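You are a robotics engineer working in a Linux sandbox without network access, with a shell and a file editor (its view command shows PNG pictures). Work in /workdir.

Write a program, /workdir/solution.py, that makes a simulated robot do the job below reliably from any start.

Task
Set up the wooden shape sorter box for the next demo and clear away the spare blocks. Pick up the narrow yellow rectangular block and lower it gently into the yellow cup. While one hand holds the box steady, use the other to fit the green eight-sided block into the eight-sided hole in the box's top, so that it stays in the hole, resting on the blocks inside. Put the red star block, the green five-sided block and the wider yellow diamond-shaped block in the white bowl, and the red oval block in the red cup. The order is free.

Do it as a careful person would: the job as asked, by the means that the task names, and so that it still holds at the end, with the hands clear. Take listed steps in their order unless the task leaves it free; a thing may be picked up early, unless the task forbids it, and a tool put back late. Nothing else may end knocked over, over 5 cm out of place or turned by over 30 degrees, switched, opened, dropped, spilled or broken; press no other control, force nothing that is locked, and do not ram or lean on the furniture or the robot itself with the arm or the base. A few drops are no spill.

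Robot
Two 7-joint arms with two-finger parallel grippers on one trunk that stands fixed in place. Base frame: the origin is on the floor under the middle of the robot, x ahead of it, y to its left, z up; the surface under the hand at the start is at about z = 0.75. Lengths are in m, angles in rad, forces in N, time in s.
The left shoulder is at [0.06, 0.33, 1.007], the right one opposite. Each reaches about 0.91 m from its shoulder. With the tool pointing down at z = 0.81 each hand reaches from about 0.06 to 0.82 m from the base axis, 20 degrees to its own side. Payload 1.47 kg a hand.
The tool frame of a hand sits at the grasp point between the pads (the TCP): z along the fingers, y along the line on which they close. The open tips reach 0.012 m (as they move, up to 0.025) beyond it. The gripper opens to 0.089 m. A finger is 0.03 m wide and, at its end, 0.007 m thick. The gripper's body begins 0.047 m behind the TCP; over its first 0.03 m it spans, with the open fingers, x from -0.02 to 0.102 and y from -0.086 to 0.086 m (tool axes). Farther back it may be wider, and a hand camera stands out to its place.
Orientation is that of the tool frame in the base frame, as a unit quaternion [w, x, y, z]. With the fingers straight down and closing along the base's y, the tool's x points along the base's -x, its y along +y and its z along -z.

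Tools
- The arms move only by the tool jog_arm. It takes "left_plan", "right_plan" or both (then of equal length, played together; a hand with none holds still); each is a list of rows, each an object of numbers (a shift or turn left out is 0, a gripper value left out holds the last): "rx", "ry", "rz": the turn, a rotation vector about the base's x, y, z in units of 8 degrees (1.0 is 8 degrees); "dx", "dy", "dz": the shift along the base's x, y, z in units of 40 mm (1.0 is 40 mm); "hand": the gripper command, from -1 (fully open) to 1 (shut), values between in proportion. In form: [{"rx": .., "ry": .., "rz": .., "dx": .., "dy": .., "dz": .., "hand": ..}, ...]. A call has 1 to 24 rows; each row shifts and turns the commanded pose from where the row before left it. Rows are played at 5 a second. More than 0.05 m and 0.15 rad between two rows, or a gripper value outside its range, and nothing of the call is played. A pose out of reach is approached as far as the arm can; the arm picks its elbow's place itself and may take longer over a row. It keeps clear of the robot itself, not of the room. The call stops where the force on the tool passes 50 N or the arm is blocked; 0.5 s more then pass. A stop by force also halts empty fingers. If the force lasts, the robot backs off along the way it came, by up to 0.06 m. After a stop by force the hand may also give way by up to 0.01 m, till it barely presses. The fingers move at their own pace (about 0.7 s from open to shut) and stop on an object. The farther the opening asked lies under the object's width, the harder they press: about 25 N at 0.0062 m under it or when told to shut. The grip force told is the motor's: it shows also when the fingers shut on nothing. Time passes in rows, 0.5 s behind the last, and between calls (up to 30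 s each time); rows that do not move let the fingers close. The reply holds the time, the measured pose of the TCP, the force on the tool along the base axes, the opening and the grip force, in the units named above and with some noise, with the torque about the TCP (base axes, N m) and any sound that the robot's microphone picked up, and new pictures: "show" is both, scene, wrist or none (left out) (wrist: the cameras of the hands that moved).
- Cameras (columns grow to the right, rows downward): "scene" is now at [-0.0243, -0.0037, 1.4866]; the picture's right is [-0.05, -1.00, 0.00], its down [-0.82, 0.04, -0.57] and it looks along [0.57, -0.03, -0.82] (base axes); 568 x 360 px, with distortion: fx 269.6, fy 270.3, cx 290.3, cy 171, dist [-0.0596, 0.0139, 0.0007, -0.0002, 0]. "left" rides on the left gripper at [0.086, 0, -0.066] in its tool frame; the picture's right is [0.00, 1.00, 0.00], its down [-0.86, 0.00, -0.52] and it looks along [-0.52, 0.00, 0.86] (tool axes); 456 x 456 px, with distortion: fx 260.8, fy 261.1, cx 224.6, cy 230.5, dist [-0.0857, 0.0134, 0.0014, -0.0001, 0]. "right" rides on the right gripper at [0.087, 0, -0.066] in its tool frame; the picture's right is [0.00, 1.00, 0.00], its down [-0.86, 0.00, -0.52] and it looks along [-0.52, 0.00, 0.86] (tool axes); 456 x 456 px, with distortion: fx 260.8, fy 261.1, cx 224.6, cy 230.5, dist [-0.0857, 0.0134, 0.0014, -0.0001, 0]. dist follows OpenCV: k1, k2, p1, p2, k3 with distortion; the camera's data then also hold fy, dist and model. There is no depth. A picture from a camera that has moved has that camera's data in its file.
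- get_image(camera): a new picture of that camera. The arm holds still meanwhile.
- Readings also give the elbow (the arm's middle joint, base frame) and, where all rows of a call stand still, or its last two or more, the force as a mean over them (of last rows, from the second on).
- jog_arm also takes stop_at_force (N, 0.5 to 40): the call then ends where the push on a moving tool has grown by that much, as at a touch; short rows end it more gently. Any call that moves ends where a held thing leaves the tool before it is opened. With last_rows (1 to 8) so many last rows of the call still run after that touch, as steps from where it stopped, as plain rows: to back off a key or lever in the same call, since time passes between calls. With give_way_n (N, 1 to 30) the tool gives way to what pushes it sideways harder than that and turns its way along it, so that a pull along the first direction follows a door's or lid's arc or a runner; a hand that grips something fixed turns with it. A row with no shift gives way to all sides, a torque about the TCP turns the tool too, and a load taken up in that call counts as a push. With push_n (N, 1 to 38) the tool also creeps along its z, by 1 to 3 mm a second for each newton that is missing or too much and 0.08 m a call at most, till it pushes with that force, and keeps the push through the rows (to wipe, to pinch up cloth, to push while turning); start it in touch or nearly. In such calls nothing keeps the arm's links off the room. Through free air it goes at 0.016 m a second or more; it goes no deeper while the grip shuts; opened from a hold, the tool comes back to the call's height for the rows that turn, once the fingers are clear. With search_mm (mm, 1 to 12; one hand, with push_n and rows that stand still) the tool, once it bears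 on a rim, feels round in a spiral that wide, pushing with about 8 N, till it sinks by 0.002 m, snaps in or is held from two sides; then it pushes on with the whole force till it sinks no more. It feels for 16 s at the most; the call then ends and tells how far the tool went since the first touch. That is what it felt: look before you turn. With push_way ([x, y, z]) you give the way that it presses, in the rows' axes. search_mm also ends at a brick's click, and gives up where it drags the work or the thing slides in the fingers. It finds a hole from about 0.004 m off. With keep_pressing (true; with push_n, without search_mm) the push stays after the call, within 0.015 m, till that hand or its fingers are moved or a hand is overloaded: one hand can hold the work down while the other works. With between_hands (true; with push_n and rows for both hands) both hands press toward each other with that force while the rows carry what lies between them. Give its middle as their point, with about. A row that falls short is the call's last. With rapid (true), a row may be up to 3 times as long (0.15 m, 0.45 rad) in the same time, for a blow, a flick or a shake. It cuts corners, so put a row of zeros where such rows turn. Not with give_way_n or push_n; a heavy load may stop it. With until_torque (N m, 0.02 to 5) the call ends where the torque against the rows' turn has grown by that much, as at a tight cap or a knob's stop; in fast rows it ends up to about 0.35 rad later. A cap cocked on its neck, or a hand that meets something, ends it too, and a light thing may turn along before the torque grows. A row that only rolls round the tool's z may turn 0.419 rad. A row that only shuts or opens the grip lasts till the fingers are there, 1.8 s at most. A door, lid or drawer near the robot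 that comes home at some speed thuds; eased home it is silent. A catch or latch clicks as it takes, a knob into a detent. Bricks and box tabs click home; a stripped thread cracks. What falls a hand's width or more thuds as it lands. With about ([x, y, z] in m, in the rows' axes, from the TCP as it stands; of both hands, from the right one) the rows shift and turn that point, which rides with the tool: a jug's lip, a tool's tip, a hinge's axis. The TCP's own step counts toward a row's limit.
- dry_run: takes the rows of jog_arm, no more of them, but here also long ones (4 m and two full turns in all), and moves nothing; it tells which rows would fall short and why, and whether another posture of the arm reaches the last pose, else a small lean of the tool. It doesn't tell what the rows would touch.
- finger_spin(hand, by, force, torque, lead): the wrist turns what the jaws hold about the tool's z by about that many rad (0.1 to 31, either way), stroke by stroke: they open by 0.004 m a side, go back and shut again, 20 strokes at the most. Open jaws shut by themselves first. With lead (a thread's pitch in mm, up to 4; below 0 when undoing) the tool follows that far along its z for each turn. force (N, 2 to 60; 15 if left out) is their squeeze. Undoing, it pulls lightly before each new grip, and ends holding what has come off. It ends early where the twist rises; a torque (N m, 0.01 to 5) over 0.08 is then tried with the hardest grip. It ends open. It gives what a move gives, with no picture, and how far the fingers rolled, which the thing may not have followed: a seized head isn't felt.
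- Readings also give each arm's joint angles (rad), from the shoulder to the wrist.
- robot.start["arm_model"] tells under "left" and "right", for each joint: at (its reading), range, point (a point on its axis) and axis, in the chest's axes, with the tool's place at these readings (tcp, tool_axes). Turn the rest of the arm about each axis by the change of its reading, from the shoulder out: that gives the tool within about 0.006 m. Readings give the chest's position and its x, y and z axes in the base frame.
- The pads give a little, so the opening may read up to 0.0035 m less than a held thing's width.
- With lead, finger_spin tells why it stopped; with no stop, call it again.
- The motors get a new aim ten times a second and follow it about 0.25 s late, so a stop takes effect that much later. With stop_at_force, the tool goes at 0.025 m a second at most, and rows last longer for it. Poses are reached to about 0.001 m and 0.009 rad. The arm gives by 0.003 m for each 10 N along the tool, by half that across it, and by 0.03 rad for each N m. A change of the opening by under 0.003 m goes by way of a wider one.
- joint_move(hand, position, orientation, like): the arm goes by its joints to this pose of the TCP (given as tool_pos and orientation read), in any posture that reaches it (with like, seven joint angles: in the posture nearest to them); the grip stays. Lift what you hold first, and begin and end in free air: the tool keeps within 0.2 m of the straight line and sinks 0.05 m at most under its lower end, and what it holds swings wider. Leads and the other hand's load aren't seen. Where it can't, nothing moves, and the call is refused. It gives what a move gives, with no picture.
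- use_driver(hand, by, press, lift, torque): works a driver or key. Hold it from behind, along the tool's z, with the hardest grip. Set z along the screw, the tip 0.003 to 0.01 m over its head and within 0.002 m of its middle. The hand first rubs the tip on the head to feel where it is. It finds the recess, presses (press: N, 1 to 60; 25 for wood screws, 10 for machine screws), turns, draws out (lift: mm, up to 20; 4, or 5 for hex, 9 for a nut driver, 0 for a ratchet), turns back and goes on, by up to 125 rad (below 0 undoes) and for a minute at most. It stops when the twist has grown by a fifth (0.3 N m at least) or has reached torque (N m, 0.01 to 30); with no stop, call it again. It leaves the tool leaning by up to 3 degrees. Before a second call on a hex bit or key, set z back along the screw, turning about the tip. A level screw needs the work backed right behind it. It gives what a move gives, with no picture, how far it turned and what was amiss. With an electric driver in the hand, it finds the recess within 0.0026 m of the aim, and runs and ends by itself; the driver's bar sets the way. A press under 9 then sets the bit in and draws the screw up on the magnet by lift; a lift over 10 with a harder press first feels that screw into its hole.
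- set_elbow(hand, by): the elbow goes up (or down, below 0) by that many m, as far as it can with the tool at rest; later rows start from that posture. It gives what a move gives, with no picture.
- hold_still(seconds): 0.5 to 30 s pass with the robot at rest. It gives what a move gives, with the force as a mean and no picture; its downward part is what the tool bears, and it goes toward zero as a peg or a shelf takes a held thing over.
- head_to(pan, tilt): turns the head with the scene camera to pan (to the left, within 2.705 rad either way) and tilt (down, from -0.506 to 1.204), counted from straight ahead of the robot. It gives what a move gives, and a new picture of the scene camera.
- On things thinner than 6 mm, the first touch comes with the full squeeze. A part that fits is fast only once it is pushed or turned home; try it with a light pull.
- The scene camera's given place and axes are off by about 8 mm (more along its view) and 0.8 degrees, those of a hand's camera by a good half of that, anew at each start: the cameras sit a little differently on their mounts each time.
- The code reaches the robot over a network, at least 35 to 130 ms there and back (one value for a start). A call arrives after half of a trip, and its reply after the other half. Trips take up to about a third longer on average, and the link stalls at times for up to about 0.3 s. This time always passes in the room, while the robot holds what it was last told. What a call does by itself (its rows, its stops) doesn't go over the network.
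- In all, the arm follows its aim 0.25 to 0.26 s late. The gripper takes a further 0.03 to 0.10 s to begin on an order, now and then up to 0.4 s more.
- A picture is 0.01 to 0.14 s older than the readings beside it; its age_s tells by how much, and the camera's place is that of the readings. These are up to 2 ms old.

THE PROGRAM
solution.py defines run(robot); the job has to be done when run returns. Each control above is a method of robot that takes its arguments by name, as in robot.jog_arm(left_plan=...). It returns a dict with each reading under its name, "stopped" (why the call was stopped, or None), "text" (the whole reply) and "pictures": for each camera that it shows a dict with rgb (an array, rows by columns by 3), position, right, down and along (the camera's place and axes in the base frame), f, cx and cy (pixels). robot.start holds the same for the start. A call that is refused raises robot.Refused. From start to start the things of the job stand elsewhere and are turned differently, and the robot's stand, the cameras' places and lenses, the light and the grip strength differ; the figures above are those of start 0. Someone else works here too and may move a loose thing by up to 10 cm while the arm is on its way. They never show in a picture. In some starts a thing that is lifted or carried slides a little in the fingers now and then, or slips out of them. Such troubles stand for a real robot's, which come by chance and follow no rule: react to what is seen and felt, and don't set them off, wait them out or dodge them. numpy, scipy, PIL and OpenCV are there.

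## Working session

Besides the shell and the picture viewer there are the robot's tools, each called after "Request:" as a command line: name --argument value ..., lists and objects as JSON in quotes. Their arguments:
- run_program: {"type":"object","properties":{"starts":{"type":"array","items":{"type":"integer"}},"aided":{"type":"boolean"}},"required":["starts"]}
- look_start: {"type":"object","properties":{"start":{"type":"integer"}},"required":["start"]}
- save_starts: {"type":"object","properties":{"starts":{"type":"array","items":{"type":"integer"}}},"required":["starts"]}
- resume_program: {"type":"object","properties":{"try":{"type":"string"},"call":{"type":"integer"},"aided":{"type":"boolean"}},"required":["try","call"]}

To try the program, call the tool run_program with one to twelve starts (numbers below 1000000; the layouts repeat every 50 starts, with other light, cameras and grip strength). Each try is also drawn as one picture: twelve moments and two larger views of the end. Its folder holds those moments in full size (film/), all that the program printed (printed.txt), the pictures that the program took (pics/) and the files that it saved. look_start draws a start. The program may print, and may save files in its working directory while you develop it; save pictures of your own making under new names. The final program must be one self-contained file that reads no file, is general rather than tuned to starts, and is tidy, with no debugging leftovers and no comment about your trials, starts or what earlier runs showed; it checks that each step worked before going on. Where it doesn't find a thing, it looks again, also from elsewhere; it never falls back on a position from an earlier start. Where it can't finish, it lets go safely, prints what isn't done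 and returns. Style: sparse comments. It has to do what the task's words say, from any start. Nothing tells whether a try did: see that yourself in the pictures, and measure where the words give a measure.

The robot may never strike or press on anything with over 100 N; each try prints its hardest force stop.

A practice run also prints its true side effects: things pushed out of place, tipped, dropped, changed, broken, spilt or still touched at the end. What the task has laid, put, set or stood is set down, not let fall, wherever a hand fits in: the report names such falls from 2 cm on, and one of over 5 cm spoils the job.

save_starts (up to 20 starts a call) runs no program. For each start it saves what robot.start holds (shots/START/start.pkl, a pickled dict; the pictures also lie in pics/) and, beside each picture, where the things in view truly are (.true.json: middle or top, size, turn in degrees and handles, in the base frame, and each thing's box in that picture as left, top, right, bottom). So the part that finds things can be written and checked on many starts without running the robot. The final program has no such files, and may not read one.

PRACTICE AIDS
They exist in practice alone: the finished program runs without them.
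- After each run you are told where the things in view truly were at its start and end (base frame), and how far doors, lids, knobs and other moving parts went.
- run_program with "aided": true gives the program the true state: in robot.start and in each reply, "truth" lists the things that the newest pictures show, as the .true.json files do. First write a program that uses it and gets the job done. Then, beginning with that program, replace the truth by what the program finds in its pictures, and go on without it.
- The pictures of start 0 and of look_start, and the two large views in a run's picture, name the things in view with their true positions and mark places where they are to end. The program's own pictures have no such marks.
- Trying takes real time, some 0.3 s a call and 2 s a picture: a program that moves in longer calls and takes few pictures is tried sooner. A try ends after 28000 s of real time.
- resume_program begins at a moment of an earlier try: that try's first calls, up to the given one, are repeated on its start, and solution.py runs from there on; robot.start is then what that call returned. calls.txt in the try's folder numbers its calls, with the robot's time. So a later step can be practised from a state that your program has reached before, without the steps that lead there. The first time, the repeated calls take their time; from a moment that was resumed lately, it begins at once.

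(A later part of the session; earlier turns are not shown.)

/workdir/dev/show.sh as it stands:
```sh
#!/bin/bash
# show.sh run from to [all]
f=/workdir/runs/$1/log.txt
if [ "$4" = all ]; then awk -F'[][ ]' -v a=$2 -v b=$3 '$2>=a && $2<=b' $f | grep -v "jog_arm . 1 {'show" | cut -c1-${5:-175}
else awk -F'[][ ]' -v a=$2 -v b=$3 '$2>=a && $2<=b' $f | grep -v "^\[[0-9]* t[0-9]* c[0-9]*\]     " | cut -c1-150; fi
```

```bash
cd /workdir && for s in 2 8 14 34 44 47; do echo "# $s $(grep FORCED runs/027_start$s/log.txt)"; grep -h "grasp " runs/027_start$s/log.txt | cut -c1-130 | awk 'NR%3==0' | head -5; grep -h "steadying" runs/027_start$s/log.txt | tail -1 | cut -c1-150; done; dev/show.sh 027_start47 100 147 all 200 | grep -v "text:"
```

```text
# 2 [0 t0 c1] FORCED 0.85
[26 t74 c22]  grasp rectangle left [ 0.721  0.245  0.939 -1.217  0.294 -0.797] cost 18.3 direct False w 0.037
[49 t113 c27]  grasp rectangle left [ 0.458 -0.118  0.8   -1.044  0.1   -0.173] cost 3.5 direct True w 0.023
[78 t166 c32]  grasp octagon right [ 0.398  0.302  0.797  1.987 -0.343  0.778] cost 10.5 direct True w 0.0323
[88 t184 c34]  steadying [0.754 0.178 0.922 0.601 0.688 0.496] [ 0.638  0.209  0.919  2.094  0.475 -0.823] 5.3
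# 8 [0 t0 c1] FORCED 1.0
[24 t67 c20]  grasp rectangle left [0.752 0.237 0.939 0.697 0.767 0.642] cost 17.7 direct False w 0.023
[48 t110 c26]  grasp rectangle left [ 0.503 -0.073  0.8   -2.103 -0.213 -0.362] cost 7.2 direct True w 0.0232
[78 t169 c32]  grasp octagon right [ 0.411  0.322  0.795  1.924 -0.346  0.938] cost 15.3 direct False w 0.0323
[105 t216 c35]  grasp octagon right [ 0.532  0.28   0.796 -0.     1.    -0.   ] cost 14.9 direct False w 0.0324
[128 t245 c38]  grasp octagon right [ 0.532  0.279  0.796 -0.001  1.    -0.001] cost 14.9 direct False w 0.0324
# 14 [0 t0 c1] FORCED 0.85
[23 t68 c21]  grasp rectangle left [0.661 0.116 0.94  0.801 0.592 0.61 ] cost 12.2 direct False w 0.023
[48 t112 c26]  grasp rectangle right [ 0.582 -0.279  0.801  0.001 -0.    -0.   ] cost 2.2 direct True w 0.0232
[75 t158 c33]  grasp octagon right [ 0.383  0.153  0.797  2.366 -0.607  0.595] cost 10.6 direct True w 0.0323
[83 t172 c34]  steadying [0.718 0.082 0.922 1.054 0.417 0.745] [ 0.658  0.151  0.921  1.833  0.194 -0.724] 4.5
# 34 [0 t0 c0] FORCED 1.0
[23 t69 c23]  grasp rectangle left [0.679 0.107 0.938 0.668 0.785 0.62 ] cost 14.5 direct False w 0.037
[48 t113 c26]  grasp rectangle right [ 0.623 -0.082  0.801 -1.05  -0.    -0.   ] cost 2.4 direct True w 0.0232
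[75 t160 c36]  grasp octagon right [ 0.446  0.1    0.795 -0.747  0.734 -0.679] cost 13.1 direct False w 0.0323
[98 t194 c39]  grasp octagon right [ 0.531  0.243  0.796 -0.267  0.965 -0.264] cost 12.2 direct False w 0.0324
[121 t225 c42]  grasp octagon right [ 0.531  0.243  0.795 -0.259  0.967 -0.256] cost 12.1 direct False w 0.0324
# 44 [0 t0 c1] FORCED 1.0
[23 t67 c22]  grasp rectangle right [0.736 0.224 0.938 0.331 0.946 0.325] cost 16.1 direct False w 0.037
[48 t115 c28]  grasp rectangle left [ 0.421  0.28   0.8   -1.573 -0.    -0.2  ] cost 3.7 direct True w 0.0232
[77 t168 c34]  grasp octagon right [ 0.531  0.3    0.795 -0.11   0.994 -0.11 ] cost 16.1 direct False w 0.0323
[101 t204 c36]  grasp octagon right [ 0.541  0.271  0.796  1.832 -0.258  0.966] cost 15.1 direct False w 0.0325
[124 t233 c39]  grasp octagon right [ 0.543  0.272  0.796  1.83  -0.256  0.967] cost 15.1 direct False w 0.0324
# 47 [0 t0 c1] FORCED 1.0
[24 t74 c26]  grasp rectangle left [0.834 0.121 0.938 0.268 0.964 0.265] cost 15.5 direct False w 0.037
[48 t115 c29]  grasp rectangle left [ 0.422 -0.16   0.801 -1.01  -0.    -0.   ] cost 2.2 direct True w 0.023
[76 t165 c36]  grasp octagon right [ 0.487  0.106  0.795 -0.849  0.661 -0.751] cost 15.6 direct True w 0.0323
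[289 t575 c48]  grasp octagon right [ 0.531  0.243  0.796 -0.266  0.965 -0.262] cost 14.0 direct False w 0.0325
[314 t607 c52]  grasp octagon right [ 0.533  0.242  0.796 -0.271  0.963 -0.268] cost 14.0 direct False w 0.0326
[347 t653 c57]  steadying [ 0.777  0.094  0.921 -0.214  0.941 -0.248] [ 0.806  0.213  0.919  2.356  0.672 -0.672] 12.5
[100 t210 c39]     hold_still r 0 {'seconds': 0.5}  pos [0.7835, 0.0838, 0.9388] f [-1.0, 1.4, 2.2] of 9.7 w 0.0336 27.3 J [-2.6 -1.2  2.6  0.6  1.4  1.1 -1.5] el 1.0641 
[100 t210 c39]  lower (8, 0.002) True miss [ 1.5  0.6 15.6 -1.6  1.5 -4.8]
[101 t211 c39]     jog_arm r 4   pos [0.7814, 0.0828, 0.9447] f [-0.2, 0.5, -0.3] of 9.6 w 0.0336 27.7 J [-2.6 -1.2  2.6  0.6  1.4  1.1 -1.5] el 1.0718 
[102 t214 c39]     jog_arm r 9 {'stop_at_force': 5}  pos [0.7815, 0.0842, 0.9385] f [0.0, 0.0, 1.8] of 10.4 w 0.0336 27.8 J [-2.6 -1.2  2.6  0.6  1.4  1.1 -1.5] el 1.0704 
[102 t214 c39]  lower (5, 0.001) False miss [ 0.   1.   1.5 -0.1  3.9 -4.3]
[103 t216 c39]     jog_arm r 9 {'stop_at_force': 8}  pos [0.7817, 0.0842, 0.9384] f [-0.4, 0.0, 1.6] of 9.0 w 0.0336 27.9 J [-2.6 -1.2  2.6  0.6  1.4  1.1 -1.5] el 1.0729 STOP stopped in row 6 (right 
[104 t217 c39]     hold_still r 0 {'seconds': 0.5}  pos [0.7817, 0.084, 0.9385] f [-0.2, -0.3, 1.0] of 9.0 w 0.0336 27.3 J [-2.6 -1.2  2.6  0.6  1.4  1.1 -1.5] el 1.0726 
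[104 t217 c39]  lower (8, 0.002) True miss [ 0.2  0.8 15.3 -0.1  1.3  1.1]
[105 t218 c39]     jog_arm r 4   pos [0.7819, 0.0823, 0.9446] f [0.3, -0.8, -0.1] of 9.7 w 0.0336 28.0 J [-2.6 -1.2  2.6  0.6  1.4  1.1 -1.5] el 1.0736 
[106 t220 c39]     jog_arm r 9 {'stop_at_force': 5}  pos [0.7818, 0.0827, 0.9385] f [0.0, 0.4, 0.5] of 10.3 w 0.0336 27.4 J [-2.6 -1.2  2.6  0.6  1.4  1.1 -1.5] el 1.0748 
[106 t220 c39]  lower (5, 0.001) False miss [-0.2  0.5  1.5 -0.1 -1.6  1.4]
[107 t222 c39]     jog_arm r 9 {'stop_at_force': 8}  pos [0.7822, 0.0811, 0.9388] f [-0.4, -0.5, -0.1] of 9.0 w 0.0336 27.3 J [-2.6 -1.2  2.6  0.6  1.4  1.1 -1.5] el 1.0727 STOP stopped in row 7 (righ
[108 t223 c39]     hold_still r 0 {'seconds': 0.5}  pos [0.7823, 0.0812, 0.9388] f [1.3, -0.2, 0.7] of 9.5 w 0.0336 27.9 J [-2.6 -1.2  2.6  0.6  1.4  1.1 -1.5] el 1.0723 
[108 t223 c39]  lower (8, 0.002) True miss [ 0.3 -1.  15.6 -1.8 -0.7  1.8]
[109 t225 c39]     jog_arm r 4   pos [0.7799, 0.0829, 0.945] f [0.6, 1.0, 0.2] of 9.0 w 0.0336 27.9 J [-2.6 -1.2  2.6  0.6  1.4  1.1 -1.5] el 1.0771 
[110 t227 c39]     jog_arm r 9 {'stop_at_force': 5}  pos [0.7801, 0.0828, 0.9399] f [0.4, 0.9, 2.1] of 9.3 w 0.0336 27.7 J [-2.6 -1.2  2.6  0.7  1.4  1.1 -1.5] el 1.0822 
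[110 t227 c39]  lower (5, 0.001) False miss [-0.4  0.1  2.9  1.3  1.   4.5]
[111 t229 c39]     jog_arm r 10 {'stop_at_force': 8}  pos [0.7814, 0.0827, 0.9389] f [0.6, 0.3, -0.3] of 10.4 w 0.0332 27.9 J [-2.6 -1.2  2.6  0.6  1.4  1.1 -1.5] el 1.073 STOP stopped in row 6 (right
[112 t230 c39]     hold_still r 0 {'seconds': 0.5}  pos [0.7811, 0.0832, 0.9393] f [0.7, 0.3, -0.6] of 9.1 w 0.0332 27.6 J [-2.6 -1.2  2.6  0.6  1.4  1.1 -1.5] el 1.0734 
[112 t230 c39]  lower (8, 0.002) True miss [ 0.6  0.5 16.1  1.3  2.4  3.1]
[113 t232 c39]     jog_arm r 4   pos [0.7807, 0.081, 0.9463] f [-0.1, 0.2, -0.3] of 9.7 w 0.0332 27.1 J [-2.6 -1.2  2.6  0.6  1.4  1.1 -1.5] el 1.0742 
[114 t234 c39]     jog_arm r 11 {'stop_at_force': 5}  pos [0.7806, 0.083, 0.9394] f [-1.2, 1.1, 2.8] of 9.7 w 0.0332 27.3 J [-2.6 -1.2  2.6  0.7  1.4  1.1 -1.5] el 1.0752 
[114 t234 c39]  lower (5, 0.001) False miss [ 0.1  1.3  2.4 -1.8  3.7  2.6]
[115 t236 c39]     jog_arm r 10 {'stop_at_force': 8}  pos [0.7801, 0.0825, 0.9395] f [0.7, -0.3, 0.2] of 10.0 w 0.0332 27.7 J [-2.6 -1.2  2.6  0.7  1.4  1.1 -1.5] el 1.0797 STOP stopped in row 6 (righ
[116 t237 c39]     hold_still r 0 {'seconds': 0.5}  pos [0.7803, 0.0828, 0.9395] f [-0.7, 0.5, 1.0] of 8.3 w 0.0332 27.2 J [-2.6 -1.2  2.6  0.6  1.4  1.1 -1.5] el 1.0752 
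[116 t237 c39]  lower (8, 0.002) True miss [-0.2  1.1 16.3 -3.3 -1.8 -0.2]
[117 t239 c39]     jog_arm r 4   pos [0.783, 0.0823, 0.9456] f [0.3, 0.1, -0.6] of 10.1 w 0.0332 27.5 J [-2.6 -1.2  2.6  0.6  1.4  1.1 -1.5] el 1.071 
[118 t241 c39]     jog_arm r 10 {'stop_at_force': 5}  pos [0.7842, 0.083, 0.9387] f [0.7, 0.0, 0.4] of 9.7 w 0.0332 27.2 J [-2.6 -1.2  2.6  0.6  1.4  1.1 -1.5] el 1.0637 
[118 t241 c39]  lower (5, 0.001) False miss [ 0.2  0.8  1.7 -0.1 -0.2 -0. ]
[119 t243 c39]     jog_arm r 9 {'stop_at_force': 8}  pos [0.7847, 0.0834, 0.9388] f [-1.8, -0.5, 0.2] of 10.4 w 0.0332 28.0 J [-2.6 -1.2  2.6  0.6  1.4  1.1 -1.5] el 1.0593 STOP stopped in row 5 (righ
[120 t244 c39]     hold_still r 0 {'seconds': 0.5}  pos [0.7847, 0.0833, 0.9391] f [-1.1, 0.1, 0.8] of 9.5 w 0.0332 27.2 J [-2.6 -1.2  2.6  0.6  1.4  1.1 -1.5] el 1.0593 
[120 t244 c39]  lower (8, 0.002) True miss [ 0.7  1.1 15.9  4.4  1.2  6.1]
[121 t245 c39]     jog_arm r 4   pos [0.7823, 0.085, 0.9448] f [-0.1, -0.5, 0.1] of 10.6 w 0.0332 27.5 J [-2.6 -1.2  2.6  0.6  1.4  1.1 -1.5] el 1.0669 
[122 t248 c39]     jog_arm r 9 {'stop_at_force': 5}  pos [0.7822, 0.0859, 0.9384] f [-0.7, -0.7, 0.9] of 9.7 w 0.0332 27.2 J [-2.6 -1.2  2.6  0.6  1.4  1.1 -1.5] el 1.067 
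[122 t248 c39]  lower (5, 0.001) False miss [-0.3  0.2  1.4 -4.7  4.3 -4.2]
[123 t250 c39]     jog_arm r 9 {'stop_at_force': 8}  pos [0.7821, 0.0857, 0.9381] f [-1.2, 0.1, 2.0] of 9.8 w 0.0332 27.3 J [-2.6 -1.2  2.6  0.6  1.4  1.1 -1.5] el 1.0672 STOP stopped in row 6 (right 
[124 t250 c39]     hold_still r 0 {'seconds': 0.5}  pos [0.7818, 0.0857, 0.9383] f [-0.8, 0.2, -0.3] of 10.0 w 0.0332 27.6 J [-2.6 -1.2  2.6  0.6  1.4  1.1 -1.5] el 1.0683 
[124 t250 c39]  lower (8, 0.002) True miss [-0.7 -0.  15.1 -1.6  0.1 -3.4]
[125 t252 c39]     jog_arm r 4   pos [0.7808, 0.0842, 0.9452] f [-0.3, -0.1, -0.7] of 10.7 w 0.0332 27.5 J [-2.6 -1.2  2.6  0.6  1.4  1.1 -1.5] el 1.0774 
[126 t254 c39]     jog_arm r 10 {'stop_at_force': 5}  pos [0.78, 0.0865, 0.9375] f [-0.2, 0.3, 0.5] of 9.7 w 0.0332 27.8 J [-2.6 -1.2  2.6  0.6  1.4  1.1 -1.5] el 1.0755 
[126 t254 c39]  lower (5, 0.001) False miss [ 0.   1.8  0.5 -3.3  3.9 -3.4]
[127 t256 c39]     jog_arm r 9 {'stop_at_force': 8}  pos [0.78, 0.0862, 0.9373] f [0.2, 0.6, 0.4] of 9.8 w 0.0332 27.8 J [-2.6 -1.2  2.6  0.6  1.4  1.1 -1.5] el 1.073 STOP stopped in row 6 (right hand
[128 t257 c39]     hold_still r 0 {'seconds': 0.5}  pos [0.78, 0.0863, 0.9377] f [-0.4, 0.2, -0.1] of 10.2 w 0.0332 27.5 J [-2.6 -1.2  2.6  0.6  1.4  1.1 -1.5] el 1.073 
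[128 t257 c39]  lower (8, 0.002) True miss [ 0.   1.6 14.5 -1.8  0.7  0.3]
[129 t259 c39]     jog_arm r 5   pos [0.7839, 0.0818, 0.9456] f [0.8, 0.1, 0.5] of 10.3 w 0.0332 27.2 J [-2.6 -1.2  2.6  0.6  1.4  1.1 -1.5] el 1.0668 
[130 t262 c39]     jog_arm r 10 {'stop_at_force': 5}  pos [0.7827, 0.0811, 0.9386] f [-0.3, 0.0, 2.9] of 9.7 w 0.0332 27.4 J [-2.6 -1.2  2.6  0.6  1.4  1.1 -1.5] el 1.0656 
[130 t262 c39]  lower (5, 0.001) False miss [-0.8 -1.1  1.6  9.3 -5.6  2.9]
[131 t264 c39]     jog_arm r 9 {'stop_at_force': 8}  pos [0.7827, 0.0827, 0.9383] f [0.2, 0.1, 2.7] of 10.1 w 0.0332 27.9 J [-2.6 -1.2  2.6  0.6  1.5  1.1 -1.5] el 1.0662 STOP stopped in row 5 (right 
[132 t265 c39]     hold_still r 0 {'seconds': 0.5}  pos [0.783, 0.0816, 0.9387] f [0.3, -0.7, 2.8] of 9.4 w 0.0332 27.6 J [-2.6 -1.2  2.6  0.6  1.4  1.1 -1.5] el 1.0662 
[132 t265 c39]  lower (8, 0.002) True miss [-0.5 -0.6 15.5  1.6  0.3 -1.8]
[133 t267 c39]     jog_arm r 4   pos [0.7809, 0.0804, 0.9472] f [0.4, -0.5, -0.6] of 9.7 w 0.0332 28.0 J [-2.6 -1.2  2.5  0.6  1.4  1.1 -1.5] el 1.0789 
[134 t270 c39]     jog_arm r 12 {'stop_at_force': 5}  pos [0.7807, 0.0817, 0.9394] f [2.0, 0.0, 3.6] of 9.8 w 0.0332 27.7 J [-2.6 -1.2  2.5  0.7  1.5  1.1 -1.5] el 1.075 
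[134 t270 c39]  lower (5, 0.001) False miss [ 0.2  0.5  2.4 -1.8  0.8  2.9]
[135 t272 c39]     jog_arm r 10 {'stop_at_force': 8}  pos [0.7804, 0.0817, 0.9394] f [0.6, 0.7, 0.7] of 10.8 w 0.0332 28.2 J [-2.6 -1.2  2.5  0.7  1.5  1.1 -1.5] el 1.0757 STOP stopped in row 6 (right
[136 t273 c39]     hold_still r 0 {'seconds': 0.5}  pos [0.7801, 0.0824, 0.9394] f [0.6, -0.5, 2.0] of 9.7 w 0.0332 27.2 J [-2.6 -1.2  2.5  0.7  1.5  1.1 -1.5] el 1.0757 
[136 t273 c39]  lower (8, 0.002) True miss [-0.4  1.2 16.2  2.7  0.6  5.3]
[137 t275 c39]     jog_arm r 4   pos [0.7812, 0.0849, 0.9447] f [-1.5, -0.3, -1.1] of 9.8 w 0.0332 28.1 J [-2.6 -1.2  2.5  0.6  1.4  1.1 -1.5] el 1.066 
[138 t277 c39]     jog_arm r 9 {'stop_at_force': 5}  pos [0.7798, 0.0857, 0.9375] f [0.6, 1.2, 0.0] of 10.6 w 0.0332 27.5 J [-2.6 -1.2  2.5  0.7  1.5  1.1 -1.5] el 1.0776 
[138 t277 c39]  lower (5, 0.001) False miss [-0.2  1.   0.5 -6.4  6.7 -2.8]
[139 t279 c39]     jog_arm r 9 {'stop_at_force': 8}  pos [0.7796, 0.0854, 0.9376] f [1.6, -0.2, 1.0] of 10.2 w 0.0332 27.7 J [-2.6 -1.2  2.5  0.7  1.5  1.1 -1.5] el 1.0787 STOP stopped in row 5 (right
[140 t280 c39]     hold_still r 0 {'seconds': 0.5}  pos [0.7798, 0.0855, 0.9375] f [2.6, 0.3, 0.5] of 10.6 w 0.0332 28.3 J [-2.6 -1.2  2.5  0.7  1.5  1.1 -1.5] el 1.0765 
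[140 t280 c39]  lower (8, 0.002) True miss [-0.2  0.8 14.3 -8.1  9.1 -1.3]
[141 t281 c39]     jog_arm r 4   pos [0.7834, 0.0847, 0.9463] f [-0.2, 0.9, 0.0] of 10.1 w 0.0332 27.4 J [-2.6 -1.3  2.5  0.5  1.5  1.1 -1.4] el 1.0569 
[142 t285 c39]     jog_arm r 11 {'stop_at_force': 5}  pos [0.7826, 0.0853, 0.9383] f [0.6, -0.9, 2.0] of 9.3 w 0.0332 27.6 J [-2.6 -1.2  2.5  0.6  1.5  1.1 -1.5] el 1.0684 
[142 t285 c39]  lower (5, 0.001) False miss [-0.9  0.1  1.3  3.   1.4  0.2]
[143 t287 c39]     jog_arm r 9 {'stop_at_force': 8}  pos [0.7831, 0.0854, 0.9384] f [-1.9, -0.9, 2.9] of 10.6 w 0.0332 27.8 J [-2.6 -1.2  2.5  0.6  1.5  1.1 -1.5] el 1.0627 STOP stopped in row 6 (righ
[144 t288 c39]     hold_still r 0 {'seconds': 0.5}  pos [0.7829, 0.0854, 0.9383] f [1.3, -0.7, 2.6] of 9.9 w 0.0332 27.3 J [-2.6 -1.2  2.5  0.6  1.5  1.1 -1.5] el 1.0614 
[144 t288 c39]  lower (8, 0.002) True miss [-0.6  0.2 15.1  4.4 -1.8  3.9]
[144 t288 c39] PRINT octagon: it did not go into the hole.
[144 t288 c39] == regroup []
[145 t290 c39]     jog_arm r 7   pos [0.7832, 0.0864, 0.9982] f [0.1, 0.2, -0.3] of 9.9 w 0.0332 27.8 J [-2.6 -1.1  2.5  0.6  1.5  1.1 -1.5] el 1.0906 
[146 t292 c39]     jog_arm l 8   pos [0.8146, 0.203, 0.972] f [-0.6, -0.3, -0.2] of 0.3 w 0.0 22.9 J [ 0.1  0.7  0.1  1.3 -0.   0.6 -0.1] el 1.2001 
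[147 t294 c39]     hold_still r 0 {'seconds': 1.5}  pos [0.7835, 0.0865, 0.9978] f [-1.0, 0.4, 1.0] of -0.4 w 0.0332 26.9 J [-2.6 -1.1  2.5  0.6  1.5  1.1 -1.5] el 1.0906 
[147 t294 c39] == fit []
[147 t294 c39]  steadying [0.782 0.083 0.923 1.403 0.251 0.864] [ 0.813  0.206  0.921 -0.262  0.531 -0.142] 10.5
[147 t294 c39]  travel left [0.28 0.5  1.1  0.5  0.   0.  ]
```

```bash
cd /workdir && dev/show.sh 027_start47 76 100 all 230 | grep -v "text:"; dev/show.sh 027_start47 147 368 | grep -E "held|steadying|PRINT|==|grasp|in_goal|fit " | cut -c1-150
```

```text
[76 t165 c36]   see 19 yellow cup [0.62  0.034 0.78 ] s1.00 sp5 ERR [-2.9  2.2]
[76 t165 c36]   see 19 oval [0.532 0.02  0.77 ] s0.75 sp4 ERR [-1.   1.6  0. ] -0 tilt 0/0
[76 t165 c36]   see 19 diamond [ 0.557 -0.089  0.77 ] s0.65 sp6 ERR [-1.6  4.1  0. ] 1 tilt 0/0
[76 t165 c36]   see 19 pentagon [ 0.77  -0.066  0.77 ] s0.64 sp8 ERR [-8.7  6.2  0. ] -2 tilt 0/0
[76 t165 c36]   see 19 octagon [0.493 0.1   0.77 ] s0.92 sp3 ERR [-0.4  0.8  0. ] 0 tilt 0/0
[76 t165 c36]  grasp octagon right [ 0.487  0.106  0.795 -0.849  0.661 -0.751] cost 15.6 direct True w 0.0323
[77 t167 c36]     jog_arm r 2   pos [0.4873, 0.1066, 0.8175] f [0.2, -0.4, 0.3] of -0.4 w 0.0489 0.1 J [-1.5 -1.2  2.2  1.3 -0.1  1.3  1.9] el 1.0781 
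[78 t169 c36]     jog_arm r 6 {'stop_at_force': 5}  pos [0.4836, 0.1046, 0.7953] f [-0.6, 0.2, -0.4] of 0.5 w 0.0489 0.1 J [-1.5 -1.3  2.2  1.3 -0.   1.2  1.9] el 1.0671 
[78 t169 c36]  lower (5,) False miss [-3.4 -1.5 -0.2  6.5  3.9  4.9]
[79 t170 c36]     jog_arm r 1  {'hand': 1.0} pos [0.4837, 0.1046, 0.7955] f [0.1, -0.4, 0.4] of -0.2 w 0.0336 27.6 J [-1.5 -1.3  2.2  1.3 -0.   1.2  1.9] el 1.0671 
[80 t171 c36]     jog_arm r 1   pos [0.4837, 0.1046, 0.7955] f [-0.4, -0.6, 0.0] of -0.2 w 0.0336 27.4 J [-1.5 -1.3  2.2  1.3 -0.   1.2  1.9] el 1.0671 
[81 t172 c36]   fit  20 s0.60 moved [0.6 2.1 0.3] [0.7 0.8 3.5]
[81 t172 c36]   held octagon [0.491 0.098 0.77 ] s0.00 sp3 ERR [0.5 0.9 0. ] -1 tilt 3/0 [ 0.222  0.002 -0.211]
[81 t172 c37]   see 20 yellow cup [0.62  0.034 0.78 ] s0.99 sp4 ERR [-2.8  1.9]
[81 t172 c37]   see 20 oval [0.532 0.019 0.77 ] s0.67 sp3 ERR [-0.8  1.3  0. ] 1 tilt 0/0
[81 t172 c37]   see 20 diamond [ 0.557 -0.089  0.77 ] s0.60 sp5 ERR [-1.8  4.4  0. ] 2 tilt 0/0
[82 t174 c37]     jog_arm r 4   pos [0.4834, 0.1052, 0.8573] f [0.1, 0.4, 0.3] of 0.8 w 0.0336 27.5 J [-1.4 -1.2  2.2  1.3 -0.1  1.3  1.9] el 1.0985 
[82 t174 c37] == fit []
[82 t174 c37]  steadying [0.784 0.084 0.922 1.387 0.245 0.952] [ 0.814  0.207  0.921 -0.262  0.531 -0.142] 6.7
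[82 t174 c37]  travel right [0.784 0.084 1.012 1.387 0.245 0.952]
[83 t180 c37]     jog_arm r 24   pos [0.731, 0.0878, 1.0108] f [0.6, 0.1, -0.9] of -0.4 w 0.0336 27.2 J [-2.4 -0.8  2.7  1.1  1.   0.8 -1. ] el 1.1804 
[84 t181 c37]     jog_arm r 6   pos [0.7846, 0.0835, 1.0117] f [-0.3, 0.6, -0.9] of -0.4 w 0.0336 28.2 J [-2.6 -1.1  2.7  0.6  1.4  1.1 -1.5] el 1.0935 
[85 t182 c37]   fit  21 s0.56 moved [0.1 1.  0.3] [0.5 1.2 1.3]
[85 t182 c37]   held octagon [0.789 0.094 0.986] s0.00 sp3 ERR [-0.2 -0.4 -0.5] -1 tilt 3/5 [ 0.222  0.002 -0.211]
[85 t182 c37]   see 21 box [0.793 0.133 0.822] s0.81 sp6 ERR [ 1.3 -1.5  0.5] 0 tilt 0/0
[85 t182 c37]  steadying [0.782 0.082 0.922 1.408 0.248 0.931] [ 0.813  0.205  0.921 -0.262  0.531 -0.142] 4.6
[86 t184 c37]     jog_arm l 1  {'hand': 1.0} pos [0.2811, 0.5013, 1.1007] f [-0.5, 0.6, 0.4] of -0.7 w 0.0 22.5 J [-0.2 -0.7 -0.3  2.2 -0.2  1.6  0. ] el 1.2636 
[87 t184 c37]     jog_arm l 1   pos [0.2811, 0.5013, 1.1007] f [-1.0, 0.0, -0.6] of -0.1 w 0.0 22.6 J [-0.2 -0.7 -0.3  2.2 -0.2  1.6  0. ] el 1.2636 
[87 t184 c37]  travel left [ 0.813  0.205  0.946 -0.262  0.531 -0.142]
[88 t190 c37]     jog_arm l 24   pos [0.8101, 0.2057, 0.9446] f [-0.1, 0.5, 0.2] of 0.0 w 0.0 22.6 J [ 0.1  0.7  0.1  1.4 -0.   0.6 -0.1] el 1.2002 
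[89 t191 c37]     jog_arm l 2   pos [0.8132, 0.2044, 0.9456] f [0.5, -0.2, 0.9] of -0.3 w 0.0 22.7 J [ 0.1  0.7  0.1  1.3 -0.   0.6 -0.1] el 1.1953 
[90 t192 c37]   fit  22 s0.58 moved [-0.6 -0.   0.9] [0.  0.7 0.6]
[90 t192 c37]   held octagon [0.79  0.094 0.985] s0.00 sp3 ERR [-0.1  0.5 -0.7] -1 tilt 4/5 [ 0.222  0.002 -0.211]
[90 t192 c38]   see 22 box [0.794 0.133 0.822] s0.80 sp6 ERR [ 1.6 -1.5  0.5] 0 tilt 0/0
[90 t192 c38] == press []
[91 t196 c38]     jog_arm l 18 {'stop_at_force': 4}  pos [0.8145, 0.2045, 0.9215] f [0.3, 0.7, 0.2] of 0.5 w 0.0 21.8 J [ 0.1  0.7  0.1  1.3 -0.   0.5 -0.1] el 1.1873 STOP stopped in row 16 (left hand): the force on the tool chang
[91 t196 c38]  lower (4, 0.002) True miss [ 1.7 -0.4  8.5 -0.8 -0.6 -1.3]
[92 t198 c38]     jog_arm l 6 {'push_n': 10, 'push_way': [0, 0, -1], 'keep_pressing': True}  pos [0.815, 0.2046, 0.9214] f [-3.5, 1.8, 10.7] of -1.3 w 0.0 22.3 J [ 0.1  0.7  0.1  1.4 -0.   0.5 -0.1] el 1.1873 
[93 t199 c38]     jog_arm r 5   pos [0.7823, 0.0825, 0.9739] f [-0.5, 0.5, 0.6] of 9.6 w 0.0336 27.2 J [-2.7 -1.2  2.7  0.6  1.4  1.1 -1.5] el 1.0754 
[94 t200 c38]   fit  23 s0.58 moved [0.3 0.3 0.4] [0.3 1.5 0.3]
[94 t200 c38]   held octagon [0.786 0.092 0.947] s0.00 sp3 ERR [ 0.5  1.1 -0.8] -1 tilt 2/5 [ 0.222  0.002 -0.211]
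[94 t200 c38]   see 23 box [0.794 0.133 0.822] s0.76 sp5 ERR [ 2.3 -1.1 -0.5] 0 tilt 0/0
[95 t202 c38]     jog_arm r 3   pos [0.7824, 0.0822, 0.955] f [-0.6, -0.1, -0.4] of 10.4 w 0.0336 28.0 J [-2.6 -1.2  2.6  0.6  1.4  1.1 -1.5] el 1.0814 
[96 t202 c38]   fit  24 s0.64 moved [-0.9 -0.   1.4] [ 0.1  1.6 -0.6]
[96 t202 c38]   held octagon [0.787 0.091 0.926] s0.00 sp3 ERR [ 0.2  1.2 -2.2] -0 tilt 2/7 [ 0.222  0.002 -0.211]
[96 t202 c38]   see 24 box [0.794 0.133 0.822] s0.75 sp5 ERR [ 1.8 -0.8 -0.5] 0 tilt 0/0
[97 t204 c39]     jog_arm r 4   pos [0.7804, 0.0835, 0.946] f [0.5, -0.6, 0.7] of 10.2 w 0.0336 27.3 J [-2.6 -1.2  2.6  0.6  1.4  1.1 -1.5] el 1.0759 
[98 t207 c39]     jog_arm r 11 {'stop_at_force': 5}  pos [0.7834, 0.0844, 0.939] f [-0.8, -0.7, 2.6] of 9.7 w 0.0336 28.1 J [-2.6 -1.2  2.6  0.6  1.4  1.1 -1.5] el 1.0683 
[98 t207 c39]  lower (5, 0.001) False miss [ 1.4  1.2  2.   1.3 -0.5  3.4]
[99 t209 c39]     jog_arm r 9 {'stop_at_force': 8}  pos [0.7832, 0.0843, 0.9388] f [-1.3, 0.3, 3.3] of 9.6 w 0.0336 27.3 J [-2.6 -1.2  2.6  0.6  1.4  1.1 -1.5] el 1.0657 STOP stopped in row 7 (right hand): the force on the tool ch
[100 t210 c39]     hold_still r 0 {'seconds': 0.5}  pos [0.7835, 0.0838, 0.9388] f [-1.0, 1.4, 2.2] of 9.7 w 0.0336 27.3 J [-2.6 -1.2  2.6  0.6  1.4  1.1 -1.5] el 1.0641 
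[100 t210 c39]  lower (8, 0.002) True miss [ 1.5  0.6 15.6 -1.6  1.5 -4.8]
[147 t294 c39] == fit []
[147 t294 c39]  steadying [0.782 0.083 0.923 1.403 0.251 0.864] [ 0.813  0.206  0.921 -0.262  0.531 -0.142] 10.5
[150 t302 c40]   fit  25 s0.68 moved [0.1 0.4 0.9] [ 0.5  1.  -0.3]
[150 t302 c40]   held octagon [0.788 0.094 0.983] s0.00 sp3 ERR [ 1.1  2.2 -3.5] 0 tilt 4/9 [ 0.222  0.002 -0.211]
[150 t302 c40]  steadying [0.781 0.083 0.923 1.389 0.26  0.844] [ 0.814  0.205  0.921 -0.262  0.531 -0.142] 7.9
[152 t309 c40]   fit  26 s0.65 moved [-0.1  0.   0.3] [ 0.2  0.8 -0.4]
[152 t309 c40]   held octagon [0.788 0.094 0.982] s0.00 sp3 ERR [ 1.1  2.5 -3.7] 1 tilt 5/9 [ 0.222  0.002 -0.211]
[152 t309 c40] == press []
[156 t318 c41]   fit  27 s0.64 moved [ 0.6 -0.2 -0.4] [ 0.1  1.  -0.9]
[156 t318 c41]   held octagon [0.785 0.091 0.95 ] s0.00 sp3 ERR [ 0.8  2.4 -2.9] 1 tilt 1/10 [ 0.222  0.002 -0.211]
[156 t318 c41] PRINT octagon: the box or the block has moved.
[156 t318 c41] == regroup []
[159 t325 c41] == fit []
[159 t325 c41]  steadying [0.778 0.09  0.923 0.574 0.758 0.388] [ 0.784  0.196  0.921  2.356  0.53  -0.53 ] 7.0
[162 t334 c41]   fit  28 s0.64 moved [ 0.7 -0.3 -4.4] [-0.4 -9.3 -2. ]
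[162 t334 c41]   held octagon [0.783 0.092 0.987] s0.00 sp3 ERR [-0.7 -0.4  0.5] 1 tilt 10/11 [ 0.222  0.002 -0.211]
[162 t334 c42]  steadying [0.781 0.082 0.921 1.338 0.284 0.972] [ 0.812  0.205  0.921 -0.524  0.476 -0.275] 12.1
[164 t338 c42]   fit  29 s0.57 moved [0.  0.2 0.2] [0.  1.1 0.1]
[164 t338 c42]   held octagon [0.786 0.091 0.986] s0.00 sp3 ERR [-0.2 -0.8  0.1] 1 tilt 1/2 [ 0.222  0.002 -0.211]
[164 t338 c42]  steadying [0.782 0.082 0.921 1.336 0.282 0.952] [ 0.813  0.205  0.921 -0.524  0.476 -0.275] 10.7
[166 t345 c42]   fit  30 s0.60 moved [0.  0.  0.4] [-0.1  0.9 -0. ]
[166 t345 c42]   held octagon [0.786 0.092 0.986] s0.00 sp3 ERR [ 0.  -0.2  0.1] 1 tilt 2/2 [ 0.222  0.002 -0.211]
[166 t345 c43] == press []
[170 t353 c43]   fit  31 s0.64 moved [-0.1 -0.2  0.7] [-0.1  0.6 -0.2]
[170 t353 c43]   held octagon [0.785 0.093 0.948] s0.00 sp3 ERR [ 0.7  0.7 -1. ] 1 tilt 1/4 [ 0.222  0.002 -0.211]
[172 t356 c43]   fit  32 s0.64 moved [-0.3  0.1  0.4] [-0.   0.7  0.2]
[172 t356 c43]   held octagon [0.786 0.092 0.925] s0.00 sp3 ERR [ 0.8  0.2 -1.5] 1 tilt 1/4 [ 0.222  0.002 -0.211]
[202 t408 c43] PRINT octagon: it did not go into the hole.
[202 t408 c43] == regroup []
[205 t414 c43] == fit []
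[205 t414 c43]  steadying [0.783 0.083 0.922 1.335 0.271 0.915] [ 0.814  0.206  0.921 -0.524  0.476 -0.275] 16.3
[208 t422 c44]   fit  33 s0.74 moved [-2.8  0.2  4.3] [-0.  -0.7  0.8]
[208 t422 c44]   held octagon [0.788 0.094 0.98 ] s0.00 sp3 ERR [ 1.1  2.7 -5.8] 1 tilt 0/7 [ 0.222  0.002 -0.211]
[208 t422 c44]  steadying [0.781 0.08  0.922 1.348 0.274 0.927] [ 0.814  0.205  0.921 -0.524  0.476 -0.275] 12.2
[210 t429 c44]   fit  34 s0.75 moved [ 0.   0.  -0.2] [-0.  -0.5  0.1]
[210 t429 c44]   held octagon [0.788 0.094 0.98 ] s0.00 sp3 ERR [ 1.1  2.6 -5.6] 1 tilt 0/7 [ 0.222  0.002 -0.211]
[210 t429 c45] == press []
[214 t437 c45]   fit  35 s0.75 moved [-0.1  0.1 -0.7] [-0.1 -1.3  0.1]
[214 t437 c45]   held octagon [0.785 0.092 0.949] s0.00 sp3 ERR [ 1.3  2.8 -6. ] 1 tilt 1/7 [ 0.222  0.002 -0.211]
[216 t440 c45]   fit  36 s0.82 moved [ 0.4 -0.2 -1.4] [-0.2 -3.7 -0.3]
[216 t440 c45]   held octagon [0.786 0.09  0.927] s0.00 sp3 ERR [ 0.7  1.  -4.5] 1 tilt 4/6 [ 0.222  0.002 -0.211]
[264 t524 c45] PRINT octagon: it did not go into the hole.
[264 t524 c45] == regroup []
[267 t530 c45] == set_down []
[274 t555 c46]   fit  37 s0.65 moved [ 1.8 -0.3 -2.3] [-0.2  0.8 -1.6]
[274 t555 c46]   held octagon [0.539 0.24  0.924] s0.00 sp3 ERR [ 1.  -0.5 -2. ] 1 tilt 2/5 [ 0.222  0.002 -0.211]
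[276 t558 c46]   fit  38 s0.69 moved [ 0.4 -0.  -0.5] [-0.2 -0.4 -0.3]
[276 t558 c46]   held octagon [0.54  0.242 0.806] s0.00 sp3 ERR [ 1.  -0.3 -1.5] 1 tilt 0/4 [ 0.222  0.002 -0.211]
[283 t567 c47] == transfer ['octagon']
[283 t567 c47] == pick ['octagon']
[283 t567 c47]  grasp octagon right [ 0.532  0.243  0.796 -0.262  0.966 -0.259] cost 14.0 direct False w 0.0325
[287 t572 c48]  grasp octagon right [ 0.532  0.243  0.796 -0.262  0.966 -0.259] cost 14.0 direct False w 0.0325
[289 t575 c48]  grasp octagon right [ 0.531  0.243  0.796 -0.266  0.965 -0.262] cost 14.0 direct False w 0.0325
[294 t581 c49]   fit  41 s0.61 moved [-0.2  1.7  0.7] [0.6 0.8 1.8]
[294 t581 c49]   held octagon [0.539 0.239 0.77 ] s0.00 sp3 ERR [-0.1  0.2  0.1] 0 tilt 2/0 [-0.19  -0.001  0.179]
[295 t583 c49] == set_down []
[297 t585 c49]   fit  42 s0.66 moved [ 0.3 -0.1 -0. ] [-0.   0.5 -1.3]
[297 t585 c49]   held octagon [0.539 0.241 0.922] s0.00 sp3 ERR [-0.1 -0.3  0.5] 1 tilt 1/2 [-0.19  -0.001  0.179]
[299 t588 c50]   fit  43 s0.74 moved [ 0.3 -0.  -1.9] [-0.2 -4.  -0.3]
[299 t588 c50]   held octagon [0.541 0.243 0.807] s0.00 sp3 ERR [-1.1  0.9  1.4] 1 tilt 4/2 [-0.19  -0.001  0.179]
[301 t590 c50]   fit  44 s0.73 moved [-0.1  0.4  0.1] [0.  0.9 0.1]
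[301 t590 c50]   held octagon [0.54  0.239 0.809] s0.00 sp3 ERR [-1.6  0.1  1. ] 0 tilt 1/3 [-0.19  -0.001  0.179]
[308 t600 c50] == pick ['octagon']
[308 t600 c51]  grasp octagon right [ 0.532  0.243  0.796 -0.264  0.965 -0.261] cost 14.0 direct False w 0.0326
[312 t604 c51]  grasp octagon right [ 0.532  0.243  0.796 -0.264  0.965 -0.261] cost 14.0 direct False w 0.0326
[314 t607 c52]  grasp octagon right [ 0.533  0.242  0.796 -0.271  0.963 -0.268] cost 14.0 direct False w 0.0326
[319 t614 c53]   fit  47 s0.65 moved [-0.   1.3  0.7] [0.3 1.3 2.8]
[319 t614 c53]   held octagon [0.542 0.238 0.77 ] s0.00 sp3 ERR [-0.4  0.9  0.1] 0 tilt 2/0 [-0.494 -0.004  0.458]
[320 t616 c53] == set_down []
[322 t618 c53]   fit  48 s0.66 moved [ 0.7  0.2 -0.3] [ 0.1  0.9 -0.1]
[322 t618 c53]   held octagon [0.538 0.242 0.919] s0.00 sp3 ERR [0.1 0.7 0.3] -0 tilt 1/2 [-0.494 -0.004  0.458]
[324 t621 c54]   fit  49 s0.71 moved [-0.2  0.2 -1.5] [-0.  -3.7 -0.4]
[324 t621 c54]   held octagon [0.538 0.239 0.811] s0.00 sp3 ERR [-1.1  0.7  1.9] 0 tilt 4/3 [-0.494 -0.004  0.458]
[326 t624 c54]   fit  50 s0.67 moved [0.1 0.2 0.6] [-0.   1.3 -0.1]
[326 t624 c54]   held octagon [0.541 0.239 0.806] s0.00 sp3 ERR [-1.3  0.3  1.3] 0 tilt 1/2 [-0.494 -0.004  0.458]
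[333 t633 c54] == pick ['octagon']
[333 t633 c55]  grasp octagon right [ 0.532  0.242  0.796 -0.262  0.966 -0.259] cost 12.1 direct True w 0.0325
[337 t637 c55]  grasp octagon right [ 0.532  0.242  0.796 -0.262  0.966 -0.259] cost 12.1 direct True w 0.0325
[339 t640 c56]  grasp octagon right [ 0.532  0.241  0.796 -0.257  0.967 -0.254] cost 12.1 direct True w 0.0325
[344 t646 c56]   fit  53 s0.65 moved [0.3 1.1 0.2] [0.3 1.  1.9]
[344 t646 c56]   held octagon [0.541 0.237 0.77 ] s0.00 sp3 ERR [-0.4  0.4  0.1] -0 tilt 2/0 [-0.4   -0.003  0.373]
[345 t648 c56] == fit []
[345 t648 c56]  steadying [ 0.777  0.094  0.921 -0.215  0.956 -0.25 ] [ 0.806  0.213  0.919  2.356  0.672 -0.672] 13.1
[347 t653 c57]   fit  54 s0.68 moved [0.2 0.2 0.1] [0.  0.9 0.1]
[347 t653 c57]   held octagon [0.788 0.091 0.987] s0.00 sp3 ERR [ 0.1  0.4 -0.1] -0 tilt 3/1 [-0.4   -0.003  0.373]
[347 t653 c57]  steadying [ 0.777  0.094  0.921 -0.214  0.941 -0.248] [ 0.806  0.213  0.919  2.356  0.672 -0.672] 12.5
[350 t661 c57]   fit  55 s0.67 moved [0.2 0.1 0. ] [ 0.   0.6 -0.2]
[350 t661 c57]   held octagon [0.788 0.091 0.987] s0.00 sp3 ERR [ 0.3  0.3 -0.2] -0 tilt 3/1 [-0.4   -0.003  0.373]
[350 t661 c58] == press []
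[354 t670 c58]   fit  56 s0.66 moved [-0.2 -0.1  0.4] [-0.   0.3 -0.1]
[354 t670 c58]   held octagon [0.785 0.091 0.948] s0.00 sp3 ERR [ 0.3 -0.1 -0. ] -0 tilt 0/3 [-0.4   -0.003  0.373]
[356 t672 c58]   fit  57 s0.66 moved [ 0. -0. -0.] [-0.1  0.2  0.3]
[356 t672 c58]   held octagon [0.787 0.092 0.927] s0.00 sp3 ERR [ 0.1  0.2 -0.3] -0 tilt 0/3 [-0.4   -0.003  0.373]
[363 t683 c59]  in_goal 58 octagon [0.785 0.092 0.883] s0.58 sp4 ERR [-1.4 -0.8  6. ] 2 tilt 0/0
[365 t685 c59] == finish []
```

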